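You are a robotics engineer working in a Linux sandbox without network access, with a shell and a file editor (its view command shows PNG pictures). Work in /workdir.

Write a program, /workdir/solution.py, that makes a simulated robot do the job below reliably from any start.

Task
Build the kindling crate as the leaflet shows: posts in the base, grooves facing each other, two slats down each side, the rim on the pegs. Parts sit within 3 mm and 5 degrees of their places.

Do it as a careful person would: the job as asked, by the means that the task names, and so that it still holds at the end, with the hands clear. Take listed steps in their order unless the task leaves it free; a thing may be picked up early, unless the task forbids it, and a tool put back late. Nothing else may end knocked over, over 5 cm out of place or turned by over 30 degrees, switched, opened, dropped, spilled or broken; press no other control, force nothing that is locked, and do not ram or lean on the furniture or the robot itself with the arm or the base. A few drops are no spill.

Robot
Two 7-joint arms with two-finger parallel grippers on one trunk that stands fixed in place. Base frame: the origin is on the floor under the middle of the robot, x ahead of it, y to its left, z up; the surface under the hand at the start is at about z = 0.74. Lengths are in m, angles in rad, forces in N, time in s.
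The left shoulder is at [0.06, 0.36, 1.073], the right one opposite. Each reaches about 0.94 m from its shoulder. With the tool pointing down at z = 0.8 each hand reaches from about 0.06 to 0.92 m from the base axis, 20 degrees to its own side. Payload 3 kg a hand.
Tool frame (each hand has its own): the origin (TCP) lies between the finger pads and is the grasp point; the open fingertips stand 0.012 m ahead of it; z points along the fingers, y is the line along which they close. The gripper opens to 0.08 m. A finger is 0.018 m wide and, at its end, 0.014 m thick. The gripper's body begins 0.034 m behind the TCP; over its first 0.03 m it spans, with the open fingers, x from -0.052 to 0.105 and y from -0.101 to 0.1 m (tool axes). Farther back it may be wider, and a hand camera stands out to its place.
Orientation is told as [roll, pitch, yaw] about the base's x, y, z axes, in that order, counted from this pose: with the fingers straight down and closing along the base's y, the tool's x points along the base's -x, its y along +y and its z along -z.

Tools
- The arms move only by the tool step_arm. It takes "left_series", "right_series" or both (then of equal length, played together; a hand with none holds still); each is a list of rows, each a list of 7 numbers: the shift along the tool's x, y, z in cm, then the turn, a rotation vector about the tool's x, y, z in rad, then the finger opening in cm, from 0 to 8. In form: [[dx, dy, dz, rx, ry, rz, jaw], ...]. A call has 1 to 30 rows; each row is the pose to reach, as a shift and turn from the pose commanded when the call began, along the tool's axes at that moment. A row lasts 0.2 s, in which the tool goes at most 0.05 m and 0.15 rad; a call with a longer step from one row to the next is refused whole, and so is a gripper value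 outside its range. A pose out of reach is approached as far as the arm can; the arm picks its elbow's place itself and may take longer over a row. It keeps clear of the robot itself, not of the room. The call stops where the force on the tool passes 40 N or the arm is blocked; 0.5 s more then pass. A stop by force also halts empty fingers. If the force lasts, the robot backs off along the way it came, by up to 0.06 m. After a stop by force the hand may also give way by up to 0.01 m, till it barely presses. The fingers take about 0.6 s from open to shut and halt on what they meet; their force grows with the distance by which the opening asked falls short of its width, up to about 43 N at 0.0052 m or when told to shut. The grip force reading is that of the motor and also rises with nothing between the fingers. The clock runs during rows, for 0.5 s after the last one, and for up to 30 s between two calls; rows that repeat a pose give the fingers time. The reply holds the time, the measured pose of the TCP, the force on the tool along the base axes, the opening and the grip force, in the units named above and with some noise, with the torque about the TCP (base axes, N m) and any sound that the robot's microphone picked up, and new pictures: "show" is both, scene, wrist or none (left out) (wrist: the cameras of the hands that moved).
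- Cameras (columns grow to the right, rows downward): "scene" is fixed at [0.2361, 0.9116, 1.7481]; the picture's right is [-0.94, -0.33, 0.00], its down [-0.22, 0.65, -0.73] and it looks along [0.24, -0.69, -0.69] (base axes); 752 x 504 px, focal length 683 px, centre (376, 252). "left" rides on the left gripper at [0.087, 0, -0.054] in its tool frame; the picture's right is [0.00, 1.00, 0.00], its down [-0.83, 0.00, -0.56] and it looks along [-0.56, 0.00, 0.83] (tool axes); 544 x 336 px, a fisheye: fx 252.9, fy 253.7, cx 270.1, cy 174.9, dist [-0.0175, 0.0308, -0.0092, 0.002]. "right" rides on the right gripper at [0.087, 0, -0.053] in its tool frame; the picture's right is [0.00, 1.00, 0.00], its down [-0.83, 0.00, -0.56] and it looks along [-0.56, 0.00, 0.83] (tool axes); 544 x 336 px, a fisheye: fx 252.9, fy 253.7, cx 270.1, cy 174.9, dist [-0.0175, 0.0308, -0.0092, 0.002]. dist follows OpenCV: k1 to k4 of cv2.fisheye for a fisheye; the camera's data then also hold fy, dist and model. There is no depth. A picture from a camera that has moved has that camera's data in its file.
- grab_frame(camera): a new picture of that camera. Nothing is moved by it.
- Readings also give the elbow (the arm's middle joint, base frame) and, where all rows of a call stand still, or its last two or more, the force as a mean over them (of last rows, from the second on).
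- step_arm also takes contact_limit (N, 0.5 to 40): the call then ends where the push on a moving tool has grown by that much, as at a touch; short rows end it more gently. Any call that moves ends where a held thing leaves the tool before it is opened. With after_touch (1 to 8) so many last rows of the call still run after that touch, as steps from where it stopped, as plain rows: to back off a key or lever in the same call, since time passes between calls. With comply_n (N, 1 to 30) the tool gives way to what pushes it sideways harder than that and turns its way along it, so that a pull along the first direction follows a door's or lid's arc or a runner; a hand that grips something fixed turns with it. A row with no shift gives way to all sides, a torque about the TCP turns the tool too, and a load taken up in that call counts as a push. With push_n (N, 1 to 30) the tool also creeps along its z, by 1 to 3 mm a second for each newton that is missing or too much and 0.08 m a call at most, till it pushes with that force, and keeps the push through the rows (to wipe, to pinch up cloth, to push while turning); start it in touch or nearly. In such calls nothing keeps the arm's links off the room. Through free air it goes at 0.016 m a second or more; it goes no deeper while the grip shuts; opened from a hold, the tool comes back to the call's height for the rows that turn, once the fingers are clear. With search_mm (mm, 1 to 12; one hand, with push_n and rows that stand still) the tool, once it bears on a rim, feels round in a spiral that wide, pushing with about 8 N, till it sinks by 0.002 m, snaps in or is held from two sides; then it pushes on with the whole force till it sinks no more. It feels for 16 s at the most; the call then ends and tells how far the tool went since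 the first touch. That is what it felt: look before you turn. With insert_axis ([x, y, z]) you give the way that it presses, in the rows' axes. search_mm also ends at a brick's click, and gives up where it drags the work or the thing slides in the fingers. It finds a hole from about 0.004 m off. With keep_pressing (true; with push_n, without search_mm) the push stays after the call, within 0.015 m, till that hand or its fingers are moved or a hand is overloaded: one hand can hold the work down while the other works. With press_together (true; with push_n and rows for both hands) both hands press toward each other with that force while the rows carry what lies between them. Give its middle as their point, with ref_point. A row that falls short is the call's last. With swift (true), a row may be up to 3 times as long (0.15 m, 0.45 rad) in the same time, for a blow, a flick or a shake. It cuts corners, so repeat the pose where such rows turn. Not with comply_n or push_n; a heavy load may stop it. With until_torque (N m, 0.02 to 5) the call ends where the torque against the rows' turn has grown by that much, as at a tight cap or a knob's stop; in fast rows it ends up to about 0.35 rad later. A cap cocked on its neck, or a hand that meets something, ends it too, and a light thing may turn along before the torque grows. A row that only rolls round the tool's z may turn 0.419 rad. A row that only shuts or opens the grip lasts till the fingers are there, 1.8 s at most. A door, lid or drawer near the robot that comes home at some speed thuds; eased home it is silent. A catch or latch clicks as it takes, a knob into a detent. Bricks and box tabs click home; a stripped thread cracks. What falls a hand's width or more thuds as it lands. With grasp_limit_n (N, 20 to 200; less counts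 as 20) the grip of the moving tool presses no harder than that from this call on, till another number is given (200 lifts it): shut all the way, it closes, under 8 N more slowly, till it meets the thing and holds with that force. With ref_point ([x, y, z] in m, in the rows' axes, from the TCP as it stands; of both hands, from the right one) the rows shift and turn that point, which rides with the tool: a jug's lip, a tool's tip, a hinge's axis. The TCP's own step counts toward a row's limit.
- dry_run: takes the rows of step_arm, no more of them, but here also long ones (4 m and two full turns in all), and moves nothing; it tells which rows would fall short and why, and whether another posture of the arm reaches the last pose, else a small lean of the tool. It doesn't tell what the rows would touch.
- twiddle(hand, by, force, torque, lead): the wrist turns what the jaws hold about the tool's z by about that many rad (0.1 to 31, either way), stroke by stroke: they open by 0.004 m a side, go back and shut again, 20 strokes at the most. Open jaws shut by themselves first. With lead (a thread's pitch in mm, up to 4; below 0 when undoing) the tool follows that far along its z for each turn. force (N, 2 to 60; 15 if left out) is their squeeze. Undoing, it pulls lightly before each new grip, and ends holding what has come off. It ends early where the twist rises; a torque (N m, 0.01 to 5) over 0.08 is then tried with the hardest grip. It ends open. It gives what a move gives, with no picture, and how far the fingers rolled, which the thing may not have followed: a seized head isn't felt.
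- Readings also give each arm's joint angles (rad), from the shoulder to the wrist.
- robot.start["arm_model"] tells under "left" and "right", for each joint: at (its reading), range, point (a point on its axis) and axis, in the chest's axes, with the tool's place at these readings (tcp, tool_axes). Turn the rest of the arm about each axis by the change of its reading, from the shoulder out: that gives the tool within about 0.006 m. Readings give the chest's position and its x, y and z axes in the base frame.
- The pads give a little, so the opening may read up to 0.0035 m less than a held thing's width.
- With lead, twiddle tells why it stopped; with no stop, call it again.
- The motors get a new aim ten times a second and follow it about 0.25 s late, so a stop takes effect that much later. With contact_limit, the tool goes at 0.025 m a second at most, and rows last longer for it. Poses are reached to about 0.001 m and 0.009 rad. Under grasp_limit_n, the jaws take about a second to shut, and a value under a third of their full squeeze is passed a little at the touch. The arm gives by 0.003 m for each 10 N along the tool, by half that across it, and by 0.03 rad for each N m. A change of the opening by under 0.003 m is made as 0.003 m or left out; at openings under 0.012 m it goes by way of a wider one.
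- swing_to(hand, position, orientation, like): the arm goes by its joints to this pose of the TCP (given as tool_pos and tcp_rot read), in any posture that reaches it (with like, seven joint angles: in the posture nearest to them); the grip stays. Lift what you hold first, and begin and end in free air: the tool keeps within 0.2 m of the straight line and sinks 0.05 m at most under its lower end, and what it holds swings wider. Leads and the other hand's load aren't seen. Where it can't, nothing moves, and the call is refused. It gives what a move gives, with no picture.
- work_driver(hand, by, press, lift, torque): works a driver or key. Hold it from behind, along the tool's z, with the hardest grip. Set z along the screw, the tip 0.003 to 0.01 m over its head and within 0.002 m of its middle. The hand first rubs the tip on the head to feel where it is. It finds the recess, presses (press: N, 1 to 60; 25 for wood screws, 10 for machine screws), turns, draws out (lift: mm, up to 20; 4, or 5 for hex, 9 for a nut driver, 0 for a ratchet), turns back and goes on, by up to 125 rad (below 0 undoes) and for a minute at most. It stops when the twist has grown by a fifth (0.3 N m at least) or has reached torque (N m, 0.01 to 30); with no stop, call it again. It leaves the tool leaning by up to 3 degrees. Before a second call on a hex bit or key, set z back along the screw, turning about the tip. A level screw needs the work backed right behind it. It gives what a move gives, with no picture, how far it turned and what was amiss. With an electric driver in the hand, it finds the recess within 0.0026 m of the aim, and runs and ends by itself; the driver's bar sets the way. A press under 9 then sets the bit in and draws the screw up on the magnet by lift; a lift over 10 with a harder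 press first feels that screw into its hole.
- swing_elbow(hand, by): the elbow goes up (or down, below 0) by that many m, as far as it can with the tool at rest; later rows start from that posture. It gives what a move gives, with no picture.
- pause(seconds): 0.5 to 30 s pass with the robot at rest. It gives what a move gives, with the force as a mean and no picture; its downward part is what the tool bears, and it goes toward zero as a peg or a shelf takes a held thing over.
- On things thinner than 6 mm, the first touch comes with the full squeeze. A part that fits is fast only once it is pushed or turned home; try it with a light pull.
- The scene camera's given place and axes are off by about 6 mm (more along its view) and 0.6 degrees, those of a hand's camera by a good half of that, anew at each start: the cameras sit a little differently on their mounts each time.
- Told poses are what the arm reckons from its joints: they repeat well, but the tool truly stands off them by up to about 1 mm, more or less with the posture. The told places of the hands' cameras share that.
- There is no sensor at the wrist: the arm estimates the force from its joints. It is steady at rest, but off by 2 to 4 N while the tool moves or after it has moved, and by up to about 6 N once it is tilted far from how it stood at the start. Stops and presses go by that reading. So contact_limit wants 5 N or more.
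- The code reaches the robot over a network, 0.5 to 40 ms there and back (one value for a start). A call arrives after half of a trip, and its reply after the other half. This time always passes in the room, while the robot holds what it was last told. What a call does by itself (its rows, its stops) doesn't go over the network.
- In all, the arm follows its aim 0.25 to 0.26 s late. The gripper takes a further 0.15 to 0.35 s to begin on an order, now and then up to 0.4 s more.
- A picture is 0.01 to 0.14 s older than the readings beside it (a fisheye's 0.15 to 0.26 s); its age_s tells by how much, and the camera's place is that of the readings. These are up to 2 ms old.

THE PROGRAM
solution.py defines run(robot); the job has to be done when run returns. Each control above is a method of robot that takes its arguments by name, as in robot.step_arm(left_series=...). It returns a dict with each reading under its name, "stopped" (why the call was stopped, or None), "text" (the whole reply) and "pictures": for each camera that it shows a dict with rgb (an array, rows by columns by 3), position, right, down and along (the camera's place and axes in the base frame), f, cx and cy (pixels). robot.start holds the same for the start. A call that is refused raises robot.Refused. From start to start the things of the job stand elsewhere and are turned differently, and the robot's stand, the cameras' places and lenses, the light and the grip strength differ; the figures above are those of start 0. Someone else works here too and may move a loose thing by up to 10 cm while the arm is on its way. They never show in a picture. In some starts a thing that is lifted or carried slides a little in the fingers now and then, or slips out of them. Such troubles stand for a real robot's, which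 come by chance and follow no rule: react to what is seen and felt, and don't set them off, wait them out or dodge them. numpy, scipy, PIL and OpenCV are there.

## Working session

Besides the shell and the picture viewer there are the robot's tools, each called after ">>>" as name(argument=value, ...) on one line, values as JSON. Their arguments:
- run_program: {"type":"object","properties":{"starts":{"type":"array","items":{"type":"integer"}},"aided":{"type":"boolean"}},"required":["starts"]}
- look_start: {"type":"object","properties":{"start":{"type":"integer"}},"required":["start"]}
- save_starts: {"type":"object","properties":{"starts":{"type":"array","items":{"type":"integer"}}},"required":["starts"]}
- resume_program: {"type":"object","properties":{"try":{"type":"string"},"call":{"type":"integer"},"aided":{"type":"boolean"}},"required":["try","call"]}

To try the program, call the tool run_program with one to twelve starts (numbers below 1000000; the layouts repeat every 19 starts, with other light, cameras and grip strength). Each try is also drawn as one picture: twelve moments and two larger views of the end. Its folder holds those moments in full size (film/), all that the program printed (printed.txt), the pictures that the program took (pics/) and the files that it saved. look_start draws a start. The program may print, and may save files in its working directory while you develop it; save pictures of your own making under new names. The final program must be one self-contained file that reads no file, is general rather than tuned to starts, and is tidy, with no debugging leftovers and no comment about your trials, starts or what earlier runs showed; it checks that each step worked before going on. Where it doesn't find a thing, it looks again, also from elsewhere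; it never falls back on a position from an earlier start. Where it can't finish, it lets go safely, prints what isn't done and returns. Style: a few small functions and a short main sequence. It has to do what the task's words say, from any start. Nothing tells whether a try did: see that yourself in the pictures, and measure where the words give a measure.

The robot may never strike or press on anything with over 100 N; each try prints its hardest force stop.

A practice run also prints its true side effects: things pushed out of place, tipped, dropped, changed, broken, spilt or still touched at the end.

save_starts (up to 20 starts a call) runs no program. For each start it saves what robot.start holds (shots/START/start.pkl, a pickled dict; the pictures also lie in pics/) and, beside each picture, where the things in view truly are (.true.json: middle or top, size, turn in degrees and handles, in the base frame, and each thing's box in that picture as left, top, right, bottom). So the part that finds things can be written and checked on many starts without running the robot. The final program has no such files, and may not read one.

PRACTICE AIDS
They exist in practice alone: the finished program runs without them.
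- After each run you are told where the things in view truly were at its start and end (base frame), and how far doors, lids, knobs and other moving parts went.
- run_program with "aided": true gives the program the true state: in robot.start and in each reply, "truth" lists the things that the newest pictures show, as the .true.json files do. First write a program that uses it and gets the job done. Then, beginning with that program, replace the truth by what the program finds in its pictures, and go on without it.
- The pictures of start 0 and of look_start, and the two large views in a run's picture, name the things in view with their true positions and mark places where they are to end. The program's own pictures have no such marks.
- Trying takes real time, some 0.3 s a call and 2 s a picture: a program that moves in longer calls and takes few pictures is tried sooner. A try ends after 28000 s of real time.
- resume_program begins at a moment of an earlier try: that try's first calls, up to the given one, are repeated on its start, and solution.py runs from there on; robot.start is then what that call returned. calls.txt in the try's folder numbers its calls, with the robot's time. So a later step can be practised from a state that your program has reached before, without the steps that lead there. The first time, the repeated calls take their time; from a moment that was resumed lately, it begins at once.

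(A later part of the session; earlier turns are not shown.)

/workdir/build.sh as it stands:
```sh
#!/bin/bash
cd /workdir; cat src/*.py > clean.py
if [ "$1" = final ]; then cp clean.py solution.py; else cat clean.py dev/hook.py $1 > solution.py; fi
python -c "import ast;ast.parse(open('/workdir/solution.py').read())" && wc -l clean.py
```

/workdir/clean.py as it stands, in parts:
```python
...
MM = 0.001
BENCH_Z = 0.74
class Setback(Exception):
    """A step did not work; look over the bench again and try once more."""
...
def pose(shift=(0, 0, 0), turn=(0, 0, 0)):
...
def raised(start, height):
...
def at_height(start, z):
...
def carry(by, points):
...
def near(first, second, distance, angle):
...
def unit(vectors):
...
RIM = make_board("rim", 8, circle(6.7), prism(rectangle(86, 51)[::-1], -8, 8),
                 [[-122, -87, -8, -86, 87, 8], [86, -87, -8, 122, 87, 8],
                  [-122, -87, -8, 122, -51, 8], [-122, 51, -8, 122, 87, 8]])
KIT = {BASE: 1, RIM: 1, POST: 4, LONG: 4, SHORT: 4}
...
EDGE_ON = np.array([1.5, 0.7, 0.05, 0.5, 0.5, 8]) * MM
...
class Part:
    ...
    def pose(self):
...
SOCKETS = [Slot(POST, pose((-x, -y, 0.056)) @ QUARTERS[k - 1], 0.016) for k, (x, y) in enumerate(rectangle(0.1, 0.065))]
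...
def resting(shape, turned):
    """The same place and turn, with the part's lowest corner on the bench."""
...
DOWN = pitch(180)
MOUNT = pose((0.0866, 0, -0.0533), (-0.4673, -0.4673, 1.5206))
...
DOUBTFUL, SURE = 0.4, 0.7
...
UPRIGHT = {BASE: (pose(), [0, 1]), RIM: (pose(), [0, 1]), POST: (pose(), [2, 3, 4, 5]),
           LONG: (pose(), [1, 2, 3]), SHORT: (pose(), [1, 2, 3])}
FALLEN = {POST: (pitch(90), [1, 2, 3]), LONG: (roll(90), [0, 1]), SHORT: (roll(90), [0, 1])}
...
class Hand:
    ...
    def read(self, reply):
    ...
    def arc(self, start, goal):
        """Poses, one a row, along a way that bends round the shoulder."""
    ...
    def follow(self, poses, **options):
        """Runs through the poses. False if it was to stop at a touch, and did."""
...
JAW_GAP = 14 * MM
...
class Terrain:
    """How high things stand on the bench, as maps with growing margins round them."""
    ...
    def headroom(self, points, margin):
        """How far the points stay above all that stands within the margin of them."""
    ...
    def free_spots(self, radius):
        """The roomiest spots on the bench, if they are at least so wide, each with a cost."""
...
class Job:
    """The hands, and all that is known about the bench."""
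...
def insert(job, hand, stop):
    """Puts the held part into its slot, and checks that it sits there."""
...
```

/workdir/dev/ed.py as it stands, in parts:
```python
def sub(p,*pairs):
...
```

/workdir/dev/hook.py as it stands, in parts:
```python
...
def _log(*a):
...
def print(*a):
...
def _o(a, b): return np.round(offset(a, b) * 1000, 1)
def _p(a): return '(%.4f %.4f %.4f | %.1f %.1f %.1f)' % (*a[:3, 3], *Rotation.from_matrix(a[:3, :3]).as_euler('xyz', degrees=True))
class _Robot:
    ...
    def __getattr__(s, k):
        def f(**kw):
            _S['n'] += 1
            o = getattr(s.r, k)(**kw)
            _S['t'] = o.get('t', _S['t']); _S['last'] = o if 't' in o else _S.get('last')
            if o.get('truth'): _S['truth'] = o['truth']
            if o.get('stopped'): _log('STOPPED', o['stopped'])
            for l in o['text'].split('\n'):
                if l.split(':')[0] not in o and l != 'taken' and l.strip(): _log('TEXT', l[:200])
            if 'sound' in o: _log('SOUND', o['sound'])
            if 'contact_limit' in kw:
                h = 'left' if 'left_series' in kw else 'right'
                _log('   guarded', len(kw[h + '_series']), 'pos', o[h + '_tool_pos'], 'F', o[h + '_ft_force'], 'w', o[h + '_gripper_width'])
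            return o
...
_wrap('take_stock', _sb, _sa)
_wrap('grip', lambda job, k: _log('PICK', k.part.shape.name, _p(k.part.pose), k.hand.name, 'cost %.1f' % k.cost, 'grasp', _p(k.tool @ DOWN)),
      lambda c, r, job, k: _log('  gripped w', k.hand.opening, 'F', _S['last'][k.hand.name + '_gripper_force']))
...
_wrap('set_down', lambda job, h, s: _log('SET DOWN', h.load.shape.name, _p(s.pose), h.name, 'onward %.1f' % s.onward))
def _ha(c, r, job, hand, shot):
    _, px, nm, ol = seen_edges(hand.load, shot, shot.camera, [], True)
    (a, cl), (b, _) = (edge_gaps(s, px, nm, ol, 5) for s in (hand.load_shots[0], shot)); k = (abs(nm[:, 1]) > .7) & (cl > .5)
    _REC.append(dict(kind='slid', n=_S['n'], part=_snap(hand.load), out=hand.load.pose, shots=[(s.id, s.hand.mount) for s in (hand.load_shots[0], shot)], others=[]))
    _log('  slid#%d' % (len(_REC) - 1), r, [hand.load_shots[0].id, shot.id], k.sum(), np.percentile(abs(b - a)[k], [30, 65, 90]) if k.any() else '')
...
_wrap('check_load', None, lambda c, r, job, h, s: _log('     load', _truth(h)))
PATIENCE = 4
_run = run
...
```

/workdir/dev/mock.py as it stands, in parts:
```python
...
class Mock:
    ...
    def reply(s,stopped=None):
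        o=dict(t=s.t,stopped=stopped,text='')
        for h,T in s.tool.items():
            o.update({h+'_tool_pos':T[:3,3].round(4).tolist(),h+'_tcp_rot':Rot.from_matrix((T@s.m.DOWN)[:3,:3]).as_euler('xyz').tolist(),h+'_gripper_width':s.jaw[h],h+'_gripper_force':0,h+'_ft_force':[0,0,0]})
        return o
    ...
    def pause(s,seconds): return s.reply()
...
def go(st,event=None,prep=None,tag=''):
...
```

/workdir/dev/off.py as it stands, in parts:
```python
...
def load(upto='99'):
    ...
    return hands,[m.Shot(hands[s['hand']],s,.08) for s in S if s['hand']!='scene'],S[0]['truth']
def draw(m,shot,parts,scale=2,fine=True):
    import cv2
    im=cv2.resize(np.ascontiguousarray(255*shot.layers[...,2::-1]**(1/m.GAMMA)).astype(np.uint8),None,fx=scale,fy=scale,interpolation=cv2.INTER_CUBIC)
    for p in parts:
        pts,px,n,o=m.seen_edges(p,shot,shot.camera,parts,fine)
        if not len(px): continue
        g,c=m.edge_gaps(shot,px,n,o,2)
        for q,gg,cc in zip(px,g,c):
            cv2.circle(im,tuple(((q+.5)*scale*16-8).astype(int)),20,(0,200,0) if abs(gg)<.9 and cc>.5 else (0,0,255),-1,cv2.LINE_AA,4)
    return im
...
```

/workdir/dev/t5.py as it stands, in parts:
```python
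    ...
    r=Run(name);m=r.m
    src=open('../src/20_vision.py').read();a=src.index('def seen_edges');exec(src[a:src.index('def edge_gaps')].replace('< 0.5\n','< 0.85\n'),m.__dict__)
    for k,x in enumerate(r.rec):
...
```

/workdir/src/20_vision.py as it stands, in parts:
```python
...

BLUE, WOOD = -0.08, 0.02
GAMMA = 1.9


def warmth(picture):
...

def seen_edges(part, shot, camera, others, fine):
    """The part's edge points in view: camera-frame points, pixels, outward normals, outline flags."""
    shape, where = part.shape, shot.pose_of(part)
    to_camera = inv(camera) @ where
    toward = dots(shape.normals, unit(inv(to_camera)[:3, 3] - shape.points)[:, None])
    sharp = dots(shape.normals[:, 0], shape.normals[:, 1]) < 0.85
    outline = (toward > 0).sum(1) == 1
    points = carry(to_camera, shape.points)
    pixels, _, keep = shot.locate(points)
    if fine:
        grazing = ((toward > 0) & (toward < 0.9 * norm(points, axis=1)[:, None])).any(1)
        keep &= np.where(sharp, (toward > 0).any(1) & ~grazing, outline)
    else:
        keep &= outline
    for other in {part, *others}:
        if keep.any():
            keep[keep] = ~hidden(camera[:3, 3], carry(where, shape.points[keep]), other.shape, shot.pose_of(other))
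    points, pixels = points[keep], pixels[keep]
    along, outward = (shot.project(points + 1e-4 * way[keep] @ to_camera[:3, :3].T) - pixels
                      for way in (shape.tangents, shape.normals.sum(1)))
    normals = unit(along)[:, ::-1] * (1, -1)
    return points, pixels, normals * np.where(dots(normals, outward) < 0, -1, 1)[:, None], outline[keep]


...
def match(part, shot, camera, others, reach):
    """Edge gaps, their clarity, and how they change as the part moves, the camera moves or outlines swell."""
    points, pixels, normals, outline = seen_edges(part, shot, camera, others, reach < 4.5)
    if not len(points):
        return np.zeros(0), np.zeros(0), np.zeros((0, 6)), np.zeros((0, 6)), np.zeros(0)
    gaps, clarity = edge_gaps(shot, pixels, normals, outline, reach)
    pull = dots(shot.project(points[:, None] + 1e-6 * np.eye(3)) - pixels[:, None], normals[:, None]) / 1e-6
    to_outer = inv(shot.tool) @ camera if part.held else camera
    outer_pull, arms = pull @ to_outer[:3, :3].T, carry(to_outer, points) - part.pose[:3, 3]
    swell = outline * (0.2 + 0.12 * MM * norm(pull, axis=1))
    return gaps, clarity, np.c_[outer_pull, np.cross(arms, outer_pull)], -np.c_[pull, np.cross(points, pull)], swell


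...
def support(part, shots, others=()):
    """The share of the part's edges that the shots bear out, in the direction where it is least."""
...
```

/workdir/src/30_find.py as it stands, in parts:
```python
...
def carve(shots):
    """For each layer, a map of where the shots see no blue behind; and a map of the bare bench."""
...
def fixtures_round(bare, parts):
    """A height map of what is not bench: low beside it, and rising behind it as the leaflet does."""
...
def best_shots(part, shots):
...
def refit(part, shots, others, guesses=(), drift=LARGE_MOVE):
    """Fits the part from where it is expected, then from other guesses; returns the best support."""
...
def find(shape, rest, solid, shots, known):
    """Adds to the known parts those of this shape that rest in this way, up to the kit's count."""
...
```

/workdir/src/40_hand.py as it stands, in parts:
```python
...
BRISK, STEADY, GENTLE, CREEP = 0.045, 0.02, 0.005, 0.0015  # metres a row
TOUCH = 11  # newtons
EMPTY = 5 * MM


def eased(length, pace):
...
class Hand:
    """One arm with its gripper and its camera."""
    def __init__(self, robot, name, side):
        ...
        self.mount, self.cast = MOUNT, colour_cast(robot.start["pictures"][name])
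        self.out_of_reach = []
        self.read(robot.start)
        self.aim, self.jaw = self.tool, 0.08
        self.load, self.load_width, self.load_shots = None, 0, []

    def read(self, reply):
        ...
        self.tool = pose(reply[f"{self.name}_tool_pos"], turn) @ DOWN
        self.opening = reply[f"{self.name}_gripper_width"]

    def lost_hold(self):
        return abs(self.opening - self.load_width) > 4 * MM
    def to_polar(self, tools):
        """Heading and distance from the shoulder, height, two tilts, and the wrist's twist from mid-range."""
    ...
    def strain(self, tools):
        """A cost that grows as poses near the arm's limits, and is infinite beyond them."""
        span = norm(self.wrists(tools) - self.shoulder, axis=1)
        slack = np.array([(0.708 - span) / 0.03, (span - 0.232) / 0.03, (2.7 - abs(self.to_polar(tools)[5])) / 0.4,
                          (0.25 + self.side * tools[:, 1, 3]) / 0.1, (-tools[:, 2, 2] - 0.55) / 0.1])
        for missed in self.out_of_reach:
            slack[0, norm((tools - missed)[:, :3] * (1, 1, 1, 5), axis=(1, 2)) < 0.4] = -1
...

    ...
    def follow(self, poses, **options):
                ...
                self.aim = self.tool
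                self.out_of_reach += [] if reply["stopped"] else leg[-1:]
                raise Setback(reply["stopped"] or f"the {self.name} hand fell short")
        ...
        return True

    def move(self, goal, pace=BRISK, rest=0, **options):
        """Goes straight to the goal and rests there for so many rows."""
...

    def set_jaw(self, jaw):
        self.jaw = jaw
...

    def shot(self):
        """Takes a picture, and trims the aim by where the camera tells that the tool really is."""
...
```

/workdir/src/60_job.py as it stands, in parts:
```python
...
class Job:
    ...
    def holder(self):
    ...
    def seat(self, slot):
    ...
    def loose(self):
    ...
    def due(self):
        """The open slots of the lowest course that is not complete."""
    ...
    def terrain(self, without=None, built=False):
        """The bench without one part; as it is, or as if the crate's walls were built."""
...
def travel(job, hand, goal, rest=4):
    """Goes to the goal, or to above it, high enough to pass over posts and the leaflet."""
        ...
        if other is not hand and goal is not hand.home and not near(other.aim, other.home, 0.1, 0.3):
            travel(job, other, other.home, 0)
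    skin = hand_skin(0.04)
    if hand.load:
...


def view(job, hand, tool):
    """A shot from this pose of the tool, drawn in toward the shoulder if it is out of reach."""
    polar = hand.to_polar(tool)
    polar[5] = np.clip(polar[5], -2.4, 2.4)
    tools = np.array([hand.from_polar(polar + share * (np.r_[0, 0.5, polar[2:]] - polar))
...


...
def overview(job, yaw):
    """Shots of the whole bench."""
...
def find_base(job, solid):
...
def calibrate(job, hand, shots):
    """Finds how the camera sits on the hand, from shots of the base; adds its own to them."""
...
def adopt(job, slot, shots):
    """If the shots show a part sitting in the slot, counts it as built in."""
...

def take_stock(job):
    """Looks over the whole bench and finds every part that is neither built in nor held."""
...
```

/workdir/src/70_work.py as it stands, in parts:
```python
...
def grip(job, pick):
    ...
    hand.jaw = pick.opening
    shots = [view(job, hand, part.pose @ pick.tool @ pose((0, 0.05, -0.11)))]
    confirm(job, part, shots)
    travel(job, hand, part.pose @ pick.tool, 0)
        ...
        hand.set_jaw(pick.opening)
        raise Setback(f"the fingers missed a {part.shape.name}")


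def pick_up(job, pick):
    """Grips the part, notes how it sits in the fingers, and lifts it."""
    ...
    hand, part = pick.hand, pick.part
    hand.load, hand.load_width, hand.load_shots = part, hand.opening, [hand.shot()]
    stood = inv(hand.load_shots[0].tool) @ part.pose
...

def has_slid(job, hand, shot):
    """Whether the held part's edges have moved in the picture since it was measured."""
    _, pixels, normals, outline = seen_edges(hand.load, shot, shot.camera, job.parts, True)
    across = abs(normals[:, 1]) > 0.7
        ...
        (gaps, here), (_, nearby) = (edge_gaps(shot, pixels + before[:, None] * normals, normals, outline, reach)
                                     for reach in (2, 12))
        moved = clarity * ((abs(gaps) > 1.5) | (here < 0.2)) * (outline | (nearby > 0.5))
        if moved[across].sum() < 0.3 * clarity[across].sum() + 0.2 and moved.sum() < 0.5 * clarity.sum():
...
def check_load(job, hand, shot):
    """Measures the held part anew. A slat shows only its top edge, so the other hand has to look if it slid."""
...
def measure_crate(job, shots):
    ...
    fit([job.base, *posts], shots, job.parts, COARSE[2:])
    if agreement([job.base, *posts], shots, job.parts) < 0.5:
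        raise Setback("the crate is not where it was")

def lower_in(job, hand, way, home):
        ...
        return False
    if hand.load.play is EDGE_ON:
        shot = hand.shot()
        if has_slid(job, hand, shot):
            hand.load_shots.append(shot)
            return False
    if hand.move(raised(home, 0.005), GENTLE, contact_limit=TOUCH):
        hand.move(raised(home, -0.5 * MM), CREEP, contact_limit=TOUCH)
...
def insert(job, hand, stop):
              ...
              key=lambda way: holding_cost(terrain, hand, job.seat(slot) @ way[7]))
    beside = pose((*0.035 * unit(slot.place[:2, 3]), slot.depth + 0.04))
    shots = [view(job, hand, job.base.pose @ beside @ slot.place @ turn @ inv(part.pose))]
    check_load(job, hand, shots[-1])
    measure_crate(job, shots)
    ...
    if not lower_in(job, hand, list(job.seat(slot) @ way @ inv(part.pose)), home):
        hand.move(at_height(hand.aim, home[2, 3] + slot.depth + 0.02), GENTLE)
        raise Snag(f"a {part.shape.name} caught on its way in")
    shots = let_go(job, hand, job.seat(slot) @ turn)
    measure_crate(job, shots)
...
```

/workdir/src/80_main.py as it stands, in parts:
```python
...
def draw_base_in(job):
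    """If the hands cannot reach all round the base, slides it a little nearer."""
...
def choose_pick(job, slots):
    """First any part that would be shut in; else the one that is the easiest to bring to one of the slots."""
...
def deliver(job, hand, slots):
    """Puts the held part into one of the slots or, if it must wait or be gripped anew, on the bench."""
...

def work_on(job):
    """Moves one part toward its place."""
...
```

```bash
cd /workdir && cat > dev/e4.py <<'E'


def run(robot):
    job = Job(robot); h = job.hands[0]
    def show(tag, r):
        _b.print(tag, r["t"], r["left_tool_pos"], r["left_joint angles"], r["left_elbow"][2], r["stopped"] or '', [l for l in r["text"].split("\n") if not l.startswith(("left_", "right_", "chest", "t:", "left joints"))])
    def sw(goal, like):
        r = robot.swing_to(hand="left", position=goal[:3, 3].tolist(), orientation=Rotation.from_matrix((goal @ DOWN)[:3, :3]).as_euler("xyz").tolist(), like=like)
        show('swing', r); h.read(r); h.aim = goal
        _b.print(_o(goal, h.tool))
    sw(h.home, [-0.6, -0.3, 0, 2.4, 0, 1.1, 0])
    A = pose((0.4, 0.4, 0.95)) @ DOWN; B = pose((0.65, 0.0, 0.95)) @ DOWN; C = pose((0.4, -0.1, 0.95)) @ DOWN
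    for k in range(4):
        for g in (A, B, C, h.home):
            h.follow(h.arc(h.aim, g)); r = robot.pause(seconds=.5); _b.print(np.array(r["left_joint angles"])[:3], end=' ')
        _b.print()
    h.follow(h.arc(h.aim, B))
    show('elbow', robot.swing_elbow(hand="left", by=0.3))
    show('elbow', robot.swing_elbow(hand="left", by=0.3))
    for k in range(2):
        for g in (A, B, C, h.home):
            h.follow(h.arc(h.aim, g)); r = robot.pause(seconds=.5); _b.print(np.array(r["left_joint angles"])[:3], end=' ')
        _b.print()
    show('elbow', robot.swing_elbow(hand="left", by=0.3))
    sw(h.home, [0, 0, 0, 2.2, 0, 1.0, 0])
    sw(h.home, [-0.6, 0, 0, 2.2, 0, 1.0, 0])
    sw(B, [0, 0, 0, 2.2, 0, 1.0, 0])
E
./build.sh dev/e4.py
```

```text
1353 clean.py
```

>>> resume_program(try="013_start15", call=211)

```text
start 15: the program crashed; ended at 427 s after 0 calls; force stops 0; side effects: none; picture: runs/016_start15/film.png
truly, at the start (base frame, m): crate base middle [0.588, 0.091, 0.749], turned -97.0 degrees; grooved post middle [0.348, 0.228, 0.803], turned -49.0 degrees; grooved post middle [0.483, 0.287, 0.803], turned -32.0 degrees; grooved post middle [0.3, 0.401, 0.803], turned 94.0 degrees; grooved post middle [0.444, 0.381, 0.803], turned -56.0 degrees; long slat middle [0.511, -0.179, 0.762], turned -78.0 degrees; long slat middle [0.326, 0.047, 0.762], turned -96.0 degrees; long slat middle [0.581, -0.145, 0.762], turned 86.0 degrees; long slat middle [0.627, -0.163, 0.762], turned -85.0 degrees; short slat middle [0.757, 0.02, 0.762], turned 143.0 degrees; short slat middle [0.758, -0.202, 0.762], turned 135.0 degrees; short slat middle [0.858, -0.296, 0.762], turned -75.0 degrees; short slat middle [0.597, -0.363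, 0.762], turned 109.0 degrees; crate rim middle [0.644, 0.411, 0.748], turned 74.0 degrees; leaflet middle [0.931, 0.159, 0.873], turned -85.0 degrees
truly, at the end (base frame, m): crate base middle [0.588, 0.09, 0.749], turned -96.0 degrees; grooved post middle [0.642, -0.017, 0.805], turned 84.0 degrees; grooved post middle [0.512, -0.002, 0.805], turned -6.0 degrees; grooved post middle [0.535, 0.197, 0.805], turned -97.0 degrees; grooved post middle [0.664, 0.182, 0.805], turned 174.0 degrees; long slat middle [0.511, -0.179, 0.762], turned -78.0 degrees; long slat middle [0.523, 0.097, 0.78], turned -96.0 degrees; long slat middle [0.581, -0.145, 0.762], turned 86.0 degrees; long slat middle [0.627, -0.163, 0.762], turned -85.0 degrees; short slat middle [0.757, 0.02, 0.762], turned 143.0 degrees; short slat middle [0.758, -0.202, 0.762], turned 135.0 degrees; short slat middle [0.858, -0.296, 0.762], turned -75.0 degrees; short slat middle [0.597, -0.363, 0.762], turned 109.0 degrees; crate rim middle [0.644, 0.411, 0.748], turned 74.0 degrees; leaflet middle [0.931, 0.159, 0.873], turned -85.0 degrees
Traceback (most recent call last):
  File "solution.py", line 1453, in run
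    job = Job(robot); h = job.hands[0]
  File "solution.py", line 908, in __init__
    self.hands = [Hand(robot, "left", 1), Hand(robot, "right", -1)]
                  ~~~~^^^^^^^^^^^^^^^^^^
  File "solution.py", line 646, in __init__
    self.mount, self.cast = MOUNT, colour_cast(robot.start["pictures"][name])
                                               ~~~~~~~~~~~~~~~~~~~~~~~^^^^^^
KeyError: 'left'
```

```bash
cd /workdir && cut -c1-300 runs/016_start15/printed.txt | head -8
```

```text
Traceback (most recent call last):
  File "solution.py", line 1453, in run
    job = Job(robot); h = job.hands[0]
  File "solution.py", line 908, in __init__
```

```bash
cd /workdir && sed -i 's/^    job = Job(robot); h = job.hands\[0\]/    robot.start["pictures"] = {n: robot.grab_frame(camera=n)["pictures"][n] for n in ("left", "right")}\n&/' dev/e4.py && ./build.sh dev/e4.py
```

```text
1353 clean.py
```

>>> resume_program(try="013_start15", call=211)

```text
start 15: the program ran to its end; ended at 584 s after 65 calls; force stops 0; side effects: none; picture: runs/017_start15/film.png
truly, at the start (base frame, m): crate base middle [0.588, 0.091, 0.749], turned -97.0 degrees; grooved post middle [0.348, 0.228, 0.803], turned -49.0 degrees; grooved post middle [0.483, 0.287, 0.803], turned -32.0 degrees; grooved post middle [0.3, 0.401, 0.803], turned 94.0 degrees; grooved post middle [0.444, 0.381, 0.803], turned -56.0 degrees; long slat middle [0.511, -0.179, 0.762], turned -78.0 degrees; long slat middle [0.326, 0.047, 0.762], turned -96.0 degrees; long slat middle [0.581, -0.145, 0.762], turned 86.0 degrees; long slat middle [0.627, -0.163, 0.762], turned -85.0 degrees; short slat middle [0.757, 0.02, 0.762], turned 143.0 degrees; short slat middle [0.758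, -0.202, 0.762], turned 135.0 degrees; short slat middle [0.858, -0.296, 0.762], turned -75.0 degrees; short slat middle [0.597, -0.363, 0.762], turned 109.0 degrees; crate rim middle [0.644, 0.411, 0.748], turned 74.0 degrees; leaflet middle [0.931, 0.159, 0.873], turned -85.0 degrees
truly, at the end (base frame, m): crate base middle [0.588, 0.09, 0.749], turned -96.0 degrees; grooved post middle [0.642, -0.017, 0.805], turned 84.0 degrees; grooved post middle [0.512, -0.002, 0.805], turned -6.0 degrees; grooved post middle [0.535, 0.197, 0.805], turned -97.0 degrees; grooved post middle [0.664, 0.182, 0.805], turned 174.0 degrees; long slat middle [0.511, -0.179, 0.762], turned -78.0 degrees; long slat middle [0.523, 0.097, 0.78], turned -96.0 degrees; long slat middle [0.581, -0.145, 0.762], turned 86.0 degrees; long slat middle [0.627, -0.163, 0.762], turned -85.0 degrees; short slat middle [0.757, 0.02, 0.762], turned 143.0 degrees; short slat middle [0.758, -0.202, 0.762], turned 135.0 degrees; short slat middle [0.858, -0.296, 0.762], turned -75.0 degrees; short slat middle [0.597, -0.363, 0.762], turned 109.0 degrees; crate rim middle [0.644, 0.411, 0.748], turned 74.0 degrees; leaflet middle [0.931, 0.159, 0.873], turned -85.0 degrees
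swing 432.3 [0.3898, 0.5855, 1.0999] [-0.182, -0.517, -0.375, 2.473, -0.195, 1.159, -0.62] 1.3861  []
[-0.2 -0.5 -0.1 -0.4 -2.  -2.6]
[-0.04 -0.44 -0.09] [0.4  0.56 0.17] [0.64 0.23 0.3 ] [-0.13 -0.52 -0.42] 
[ 0.   -0.44 -0.13] [0.43 0.56 0.14] [0.68 0.23 0.27] [-0.06 -0.54 -0.48] 
[ 0.07 -0.44 -0.21] [0.52 0.56 0.04] [0.77 0.22 0.16] [ 0.01 -0.56 -0.54] 
[ 0.14 -0.45 -0.29] [ 0.58  0.56 -0.04] [0.86 0.22 0.08] [ 0.1  -0.59 -0.61] 
elbow 530.2 [0.6493, 0.0002, 0.95] [0.724, 0.564, -0.213, 1.597, 0.136, 0.995, 0.468] 1.2971  ['left hand out of reach, approached as far as the arm can: row 1']
elbow 531.0 [0.6493, 0.0002, 0.95] [0.724, 0.564, -0.213, 1.597, 0.136, 0.995, 0.468] 1.2971  ['left hand out of reach, approached as far as the arm can: row 1']
[ 0.3  -0.48 -0.48] [ 0.73  0.56 -0.22] [ 1.04  0.22 -0.11] [ 0.27 -0.67 -0.75] 
[ 0.38 -0.5  -0.56] [ 0.81  0.58 -0.32] [ 1.19  0.23 -0.26] [ 0.35 -0.71 -0.8 ] 
elbow 578.9 [0.3902, 0.5859, 1.1] [-0.148, -0.517, -0.403, 2.468, -0.213, 1.168, -0.607] 1.3849  ['left hand out of reach, approached as far as the arm can: row 1']
swing 579.9 [0.3898, 0.5863, 1.1001] [0.037, -0.567, -0.56, 2.463, -0.312, 1.194, -0.52] 1.377  []
[-0.2  0.3  0.1 -1.2  4.3 -3.6]
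swing 581.0 [0.3895, 0.5857, 1.0997] [-0.178, -0.513, -0.377, 2.471, -0.199, 1.164, -0.62] 1.386  []
[-0.5 -0.3 -0.3 -1.2  4.3 -3.6]
swing 584.2 [0.6499, 0.0007, 0.9506] [0.529, 0.55, 0.021, 1.604, -0.012, 0.983, 0.557] 1.2988  []
[-0.1  0.7  0.6 -4.  -3.   2. ]
```

```bash
cd /workdir && cut -c1-300 runs/017_start15/printed.txt | head -4
```

```text
swing 432.3 [0.3898, 0.5855, 1.0999] [-0.182, -0.517, -0.375, 2.473, -0.195, 1.159, -0.62] 1.3861  []
[-0.2 -0.5 -0.1 -0.4 -2.  -2.6]
[-0.04 -0.44 -0.09] [0.4  0.56 0.17] [0.64 0.23 0.3 ] [-0.13 -0.52 -0.42] 
[ 0.   -0.44 -0.13] [0.43 0.56 0.14] [0.68 0.23 0.27] [-0.06 -0.54 -0.48] 
```

```bash
cd /workdir && cp -r src /tmp/src_013 && cd dev && python - <<'E'
from ed import sub
sub('src/20_vision.py',
'''BLUE, WOOD = -0.08, 0.02
GAMMA = 1.9
''','''BLUE, WOOD = -0.08, 0.02
GAMMA = 1.9
OUTLINES, CORNERS, CREASES = -1, 0.5, 0.85  # how flat an inner edge may be to count, as a cosine
''',
'def seen_edges(part, shot, camera, others, fine):','def seen_edges(part, shot, camera, others, detail):',
'shape.normals[:, 1]) < 0.85','shape.normals[:, 1]) < detail',
('    if fine:\n','    for other in {part'),'''    grazing = ((toward > 0) & (toward < 0.9 * norm(points, axis=1)[:, None])).any(1)
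    keep &= np.where(sharp, (toward > 0).any(1) & ~grazing, outline)
''',
'others, reach < 4.5)','others, CORNERS if reach < 4.5 else OUTLINES)')
sub('src/40_hand.py',
'EMPTY = 5 * MM\n','EMPTY = 5 * MM\nELBOW_UP = [-0.6, -0.48, 0, 2.47, 0, 1.14, -0.79]  # the joints with the hand at home\n',
'''        self.out_of_reach = []
''','''        self.letdowns = []
''',
'self.load, self.load_width, self.load_shots = None, 0, []','self.load, self.load_width, self.load_shots, self.tries = None, 0, [], 0',
'''_gripper_width"]
''','''_gripper_width"]
        self.wound_up = abs(reply[f"{self.name}_joint angles"][2]) > 0.5
''',
'''"""A cost that grows as poses near the arm's limits, and is infinite beyond them."""''',
'''"""A cost that grows near the arm's limits and where it has failed before; infinite out of reach."""''',
'tools[:, 1, 3]) / 0.1,','tools[:, 1, 3]) / 0.2,',
('        for missed in self.out_of_reach','    def arc'),'''        wariness = sum(norm((tools - failed)[:, :3] * (1, 1, 1, 5), axis=(1, 2)) < 0.3 for failed in self.letdowns)
        return np.where((slack < 0).any(0), np.inf, (np.clip(1 - slack, 0, 1) ** 2).sum(0) + wariness)

''',
'self.out_of_reach += [] if reply["stopped"] else leg[-1:]','self.letdowns += [] if reply["stopped"] else leg[-1:]',
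'''    def set_jaw(''','''    def unwind(self):
        """At home, brings the elbow back up; it wanders off as the hand goes to and fro."""
        turn = Rotation.from_matrix((self.home @ DOWN)[:3, :3]).as_euler("xyz")
        self.read(self.robot.swing_to(hand=self.name, position=self.home[:3, 3].tolist(),
                                      orientation=turn.tolist(), like=ELBOW_UP))
        self.aim = self.tool

    def set_jaw(''')
sub('src/60_job.py',
'''            travel(job, other, other.home, 0)
''','''            park(job, other)
''',
'''def view(job''','''def park(job, hand):
    travel(job, hand, hand.home, 0)
    if hand.wound_up:
        hand.unwind()


def view(job''',
'''    polar = hand.to_polar(tool)
''','''    if hand.wound_up and not hand.load and not near(hand.aim, tool, 0.2, np.pi):
        park(job, hand)
    polar = hand.to_polar(tool)
''',
('def take_stock',None),'''def sort_out(job, shots):
    """Finds in the shots the base and every part that is neither built in nor held."""
    if support(job.base, best_shots(job.base, shots), job.parts) < DOUBTFUL:
        find_base(job, carve(shots)[0])
    for hand in job.hands[::-1]:
        if hand.mount is MOUNT:
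            calibrate(job, hand, shots)
    refit(job.base, best_shots(job.base, shots), job.parts)
    for part in job.loose():
        if refit(part, best_shots(part, shots), job.parts) < SURE:
            job.parts.remove(part)
    solid, bare = carve(shots)
    for shape, rest in [*UPRIGHT.items(), *FALLEN.items()]:
        find(shape, rest, solid, shots, job.parts)
    for slot in job.due():
        if sum(part.shape is slot.shape for part in job.parts) < KIT[slot.shape]:
            adopt(job, slot, best_shots(job.base, shots))
    if not job.fixtures.any():
        job.fixtures = fixtures_round(bare, job.parts)


def take_stock(job):
    """Looks over the whole bench; from other sides too, while a part is missing."""
    for _ in range(3):
        sort_out(job, overview(job, next(job.outlooks)))
        if len(job.parts) == sum(KIT.values()):
            break
    job.stale = False


''')
sub('src/70_work.py',
'''    shots = [view(job, hand, part.pose @ pick.tool @ pose((0, 0.05, -0.11)))]
''','''    hand.letdowns.append(part.pose @ pick.tool)
    lookouts = np.array([part.pose @ pick.tool @ pose((0, aside, -0.11)) for aside in (0.08, -0.08)])
    shots = [view(job, hand, lookouts[hand.strain(lookouts).argmin()])]
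''',
'''        raise Setback(f"the fingers missed a {part.shape.name}")
''','''        raise Setback(f"the fingers missed a {part.shape.name}")
    hand.letdowns.pop()
''',
'hand.load, hand.load_width, hand.load_shots = part, hand.opening, [hand.shot()]','hand.load, hand.load_width, hand.load_shots, hand.tries = part, hand.opening, [hand.shot()], 0',
'def has_slid(job, hand, shot):','def has_slid(job, hand, shot, slack=1.5):',
'''have moved in the picture since it was measured."""''','''have moved by more pixels than the slack since it was measured."""''',
'shot.camera, job.parts, True)','shot.camera, job.parts, CREASES)',
'for reach in (2, 12))','for reach in (slack + 0.5, 12))',
'(abs(gaps) > 1.5)','(abs(gaps) > slack)',
('    if hand.load.play is EDGE_ON:\n        shot','    if hand.move(raised(home, 0.005)'),'''    shot = hand.shot()
    if has_slid(job, hand, shot, 4):
        hand.load_shots.append(shot)
        return False
''',
'shots, job.parts) < 0.5:\n        raise Setback("the crate','shots, job.parts) < 0.45:\n        raise Setback("the crate',
('    beside = pose((*0.035','    check_load(job, hand, shots[-1])'),'''    seated = slot.place @ turn @ inv(part.pose)
    aside, above = (-0.17, 0.08) if slot.shape is RIM else (0.035, 0.04)
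    shots = [view(job, hand, job.base.pose @ pose((*aside * unit(seated[:2, 3]), slot.depth + above)) @ seated)]
''',
'''        hand.move(at_height(hand.aim, home[2, 3] + slot.depth + 0.02), GENTLE)
''','''        hand.move(at_height(hand.aim, home[2, 3] + slot.depth + 0.02), GENTLE)
        hand.letdowns.append(job.seat(slot) @ way[7] @ inv(part.pose))
''')
sub('src/80_main.py',
('def work_on',None),'''def abandon(job, hand):
    """Lowers whatever still hangs in the fingers onto the bench, and lets go of it."""
    if hand.opening > EMPTY:
        spots = [spot for spot, _ in job.terrain().free_spots(0.03)]
        over = pose((*spots[0] - hand.aim[:2, 3], 0.06)) @ hand.aim if spots else hand.aim
        travel(job, hand, over)
        hand.move(at_height(over, BENCH_Z + 0.02), GENTLE, contact_limit=TOUCH)
    job.parts.remove(hand.load)
    hand.load, job.stale = None, True
    hand.set_jaw(hand.opening + JAW_GAP)


def recover(job):
    """After a setback, finds out what is in the fingers and what is on the bench."""
    if hand := job.holder():
        hand.read(hand.robot.pause(seconds=1.5))
        (abandon if hand.lost_hold() else inspect_load)(job, hand)
    if job.stale:
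        take_stock(job)


def work_on(job):
    """Moves one part toward its place. A part that keeps catching is put down to be gripped anew."""
    if not job.holder():
        if job.due() == SOCKETS:
            draw_base_in(job)
        pick_up(job, choose_pick(job, job.due()))
    hand = job.holder()
    hand.tries += 1
    deliver(job, hand, job.due() if hand.tries <= 4 else [])


def fill_one(job):
    """Works until one more slot is filled; False if that keeps failing."""
    slots = job.due()
    for _ in range(PATIENCE):
        try:
            recover(job)
            if job.due() == slots:
                work_on(job)
        except Setback as setback:
            print(f"Trying again: {setback}.")
            job.stale |= not isinstance(setback, Snag)
        if job.due() != slots:
            return True
    return False


def run(robot):
    job = Job(robot)
    while job.due() and fill_one(job):
        pass
    for hand in job.hands:
        park(job, hand)


''')
sub('dev/hook.py',
"def _ha(c, r, job, hand, shot):","def _ha(c, r, job, hand, shot, *a):",
"shot.camera, [], True)","shot.camera, [], CREASES)",
"if l.split(':')[0] not in o and l != 'taken' and l.strip():","if not l.startswith(('left_', 'right_', 'chest', 't:', 'left joints allow', 'right joints allow')) and l != 'taken' and l.strip():",
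"'grasp', _p(k.tool @ DOWN))","'grasp', _p(k.tool @ DOWN), _S['last'][k.hand.name + '_joint angles'][:3])",
"PATIENCE = 4","_un = Hand.unwind\nHand.unwind = lambda s: (_log('  UNWIND', s.name, _S['last'][s.name + '_joint angles']), _un(s), _log('      ', _S['last'][s.name + '_joint angles']))\nPATIENCE = 8")
sub('dev/off.py','def draw(m,shot,parts,scale=2,fine=True)','def draw(m,shot,parts,scale=2,fine=.5)')
sub('dev/mock.py',"h+'_ft_force':[0,0,0]}","h+'_ft_force':[0,0,0],h+'_joint angles':[0]*7}")
E
cd .. && ./build.sh && export OMP_NUM_THREADS=1 && (python dev/mock.py 8 > /tmp/m8.txt 2>&1 & python dev/mock.py 15 2>&1 | tail; wait; tail -12 /tmp/m8.txt); grep "PICK\|SET DOWN\|  short slat\|  base" runs/mock8/log.txt | cut -c1-150 | head -30
```

```text
1379 clean.py
[77] Trying again: a post is not where it was.
[131] Trying again: a post is not where it was.
calls 500 pics 148 real 56 cpu 56 seated 13
== start 15  score 13
[396] MOCK load hits post [0.67 0.16 0.88]
calls 492 pics 137 real 56 cpu 55 seated 13
== start 8  score 13
[42 73s]     base (0.7300 0.1059 0.7490 | 0.0 0.0 -2.0) 
[42 73s]     short slat (0.8635 -0.1669 0.7620 | 0.0 0.0 11.0) 
[42 73s]     short slat (0.9128 0.1438 0.7620 | 0.0 -0.0 81.0) 
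[42 73s]     short slat (0.7736 -0.0730 0.7621 | 0.0 -0.0 86.9) 
[42 73s]     short slat (0.4680 0.0082 0.7619 | 0.0 -0.0 -0.0) 
[42 73s] PICK base (0.7300 0.1059 0.7490 | 0.0 0.0 -2.0) left cost 4.0 grasp (-0.1000 -0.0835 0.0110 | 0.0 -0.0 180.0) [0, 0, 0]
[58 99s] PICK short slat (0.9128 0.1438 0.7620 | 0.0 -0.0 81.0) left cost 20.6 grasp (0.0440 0.0038 0.0169 | -33.4 8.4 -5.5) [0, 0, 0]
[75 119s] SET DOWN short slat (0.3900 0.1410 0.7620 | 0.0 0.0 -135.0) left onward 4.3
[88 138s] PICK post (0.5310 0.2650 0.8030 | 0.0 -0.0 164.9) left cost 4.1 grasp (-0.0000 -0.0000 0.0330 | 0.0 -0.0 180.0) [0, 0, 0]
[118 177s] PICK post (0.6189 0.2529 0.8030 | 0.0 0.0 124.8) left cost 4.1 grasp (-0.0000 -0.0000 0.0330 | 0.0 -0.0 90.0) [0, 0, 0]
[145 209s] PICK post (0.4521 0.2800 0.8030 | -0.0 -0.0 -116.8) left cost 4.1 grasp (0.0000 0.0000 0.0330 | -0.0 -0.0 -0.0) [0, 0, 0]
[172 240s] PICK post (0.4282 0.4881 0.8029 | -0.0 0.0 116.0) left cost 4.6 grasp (-0.0000 -0.0000 0.0315 | -0.0 15.0 90.0) [0, 0, 0]
[201 278s] PICK long slat (0.6889 -0.0920 0.7620 | 0.1 0.0 82.0) right cost 4.6 grasp (-0.0090 -0.0000 0.0120 | 0.0 20.0 -0.0) [0, 0, 0]
[232 324s] PICK short slat (0.3899 0.1409 0.7616 | 0.0 0.0 -135.0) left cost 5.4 grasp (-0.0160 0.0000 0.0120 | -0.0 -0.0 -0.0) [0, 0, 0]
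[262 367s] PICK short slat (0.4680 0.0082 0.7619 | 0.0 -0.0 -0.0) left cost 5.5 grasp (-0.0160 0.0000 0.0120 | -0.0 -0.0 0.0) [0, 0, 0]
[291 408s] PICK long slat (0.5899 -0.1569 0.7620 | 0.0 0.0 88.9) left cost 6.2 grasp (-0.0040 0.0000 0.0180 | 0.0 10.0 180.0) [0, 0, 0]
[319 444s] PICK long slat (0.5499 -0.1969 0.7620 | -0.0 -0.1 96.9) right cost 4.1 grasp (-0.0040 -0.0000 0.0070 | 0.0 20.0 0.0) [0, 0, 0]
[350 485s] PICK short slat (0.7736 -0.0730 0.7621 | 0.0 -0.0 86.9) right cost 4.3 grasp (-0.0040 0.0000 0.0070 | 0.0 -0.0 0.0) [0, 0, 0]
[378 519s] PICK long slat (0.8275 -0.2289 0.7620 | 0.0 0.0 6.0) right cost 5.7 grasp (-0.0160 0.0000 0.0120 | 0.0 20.0 180.0) [0, 0, 0]
[407 555s] PICK short slat (0.8635 -0.1669 0.7620 | 0.0 0.0 11.0) right cost 9.2 grasp (-0.0040 0.0000 0.0070 | 0.0 20.0 180.0) [0, 0, 0]
[417 565s] SET DOWN short slat (0.4410 -0.0150 0.7620 | 0.0 0.0 180.0) right onward 4.4
[429 579s] PICK short slat (0.4413 -0.0150 0.7617 | 0.0 0.0 180.0) left cost 4.3 grasp (-0.0040 0.0000 0.0070 | 0.0 -0.0 -0.0) [0, 0, 0]
[460 624s] PICK rim (0.7991 0.3821 0.7478 | -0.0 -0.0 65.0) left cost 4.0 grasp (-0.0000 0.0690 0.0080 | 0.0 20.0 0.0) [0, 0, 0]
```

```bash
cd /workdir && cat > dev/ev.py <<'E'
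"""Mock runs with injected events: python ev.py kind start..."""
import sys; sys.path.insert(0,'/workdir/dev')
from mock import *
def free_pose(r,p,turn,rng,around=None,rad=.1):
    m=r.m;T=m.Terrain(np.zeros(m.MAP_SIZE,np.float32),[q for q in r.parts if q is not p]);c=p.pose[:2,3] if around is None else around
    for k in range(3000):
        xy=c+rng.uniform(-1,1,2)*rad*(1+k/500);w=m.resting(p.shape,m.pose((*xy,0),(0,0,rng.uniform(0,6.3)))@turn)
        P=m.carry(m.raised(w,.001),p.shape.points);P[:,2]=.741
        if .3<xy[0]<.78 and abs(xy[1])<.5 and T.headroom(P,9).min()>0: return w
def fallen(shape):
    def prep(r):
        m=r.m;s=getattr(m,shape);p=[q for q in r.parts if q.shape is s][0]
        p.pose=free_pose(r,p,m.FALLEN[s][0]@(m.QUARTERS[r.rng.integers(4)] if s is m.POST else m.pose()),r.rng)
    return dict(prep=prep)
def drop(n):
    def ev(r,h):
        m=r.m
        if r.grips==n and r.held[h] and r.tool[h][2,3]>.88:
            p=r.held[h][0];r.held[h]=None;r.jaw[h]=0
            p.pose=free_pose(r,p,m.FALLEN.get(p.shape,(m.pose(),))[0],r.rng);m.print('EVENT drop',p.shape.name);return True
    return dict(event=ev)
def shove(n):
    def ev(r,h):
        m=r.m
        if r.grips==n and r.held[h] and not hasattr(r,'done'):
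            r.done=1;b=[p for p in r.parts if p.shape is m.BASE][0];inn=[p for p in r.parts if p is not r.held[h][0] and (abs(m.carry(inv(b.pose),p.pose[:3,3])[:2])<(.11,.075)).all()]
            T=m.Terrain(np.zeros(m.MAP_SIZE,np.float32),[q for q in r.parts if q not in inn])
            for k in range(999):
                a=r.rng.uniform(0,6.3);d=m.pose(np.r_[np.cos(a),np.sin(a),0]*.1*(1-k/1000))
                if (d@b.pose)[0,3]<.68 and T.headroom(m.carry(m.raised(d@b.pose,.001),b.shape.points),9).min()>0: break
            for p in inn: p.pose=d@p.pose
            m.print('EVENT shove',d[:3,3])
    return dict(event=ev)
if __name__=='__main__':
    for st in sys.argv[2:]: go(int(st),tag='_'+''.join(c for c in sys.argv[1] if c.isalnum()),**eval(sys.argv[1]))
E
export OMP_NUM_THREADS=1
(nohup sh -c "python dev/ev.py 'fallen(\"POST\")' 0 1 2 3; python dev/ev.py 'fallen(\"LONG\")' 0 1 2 3; python dev/ev.py 'fallen(\"SHORT\")' 0 1 2 3; python dev/ev.py 'drop(4)' 4 5 9; python dev/ev.py 'drop(7)' 4 5 9; python dev/ev.py 'shove(1)' 10 11; python dev/ev.py 'shove(6)' 10 11; python dev/ev.py 'shove(13)' 10 11" > /tmp/ev1.txt 2>&1 &)
```

```text
(no output)
```

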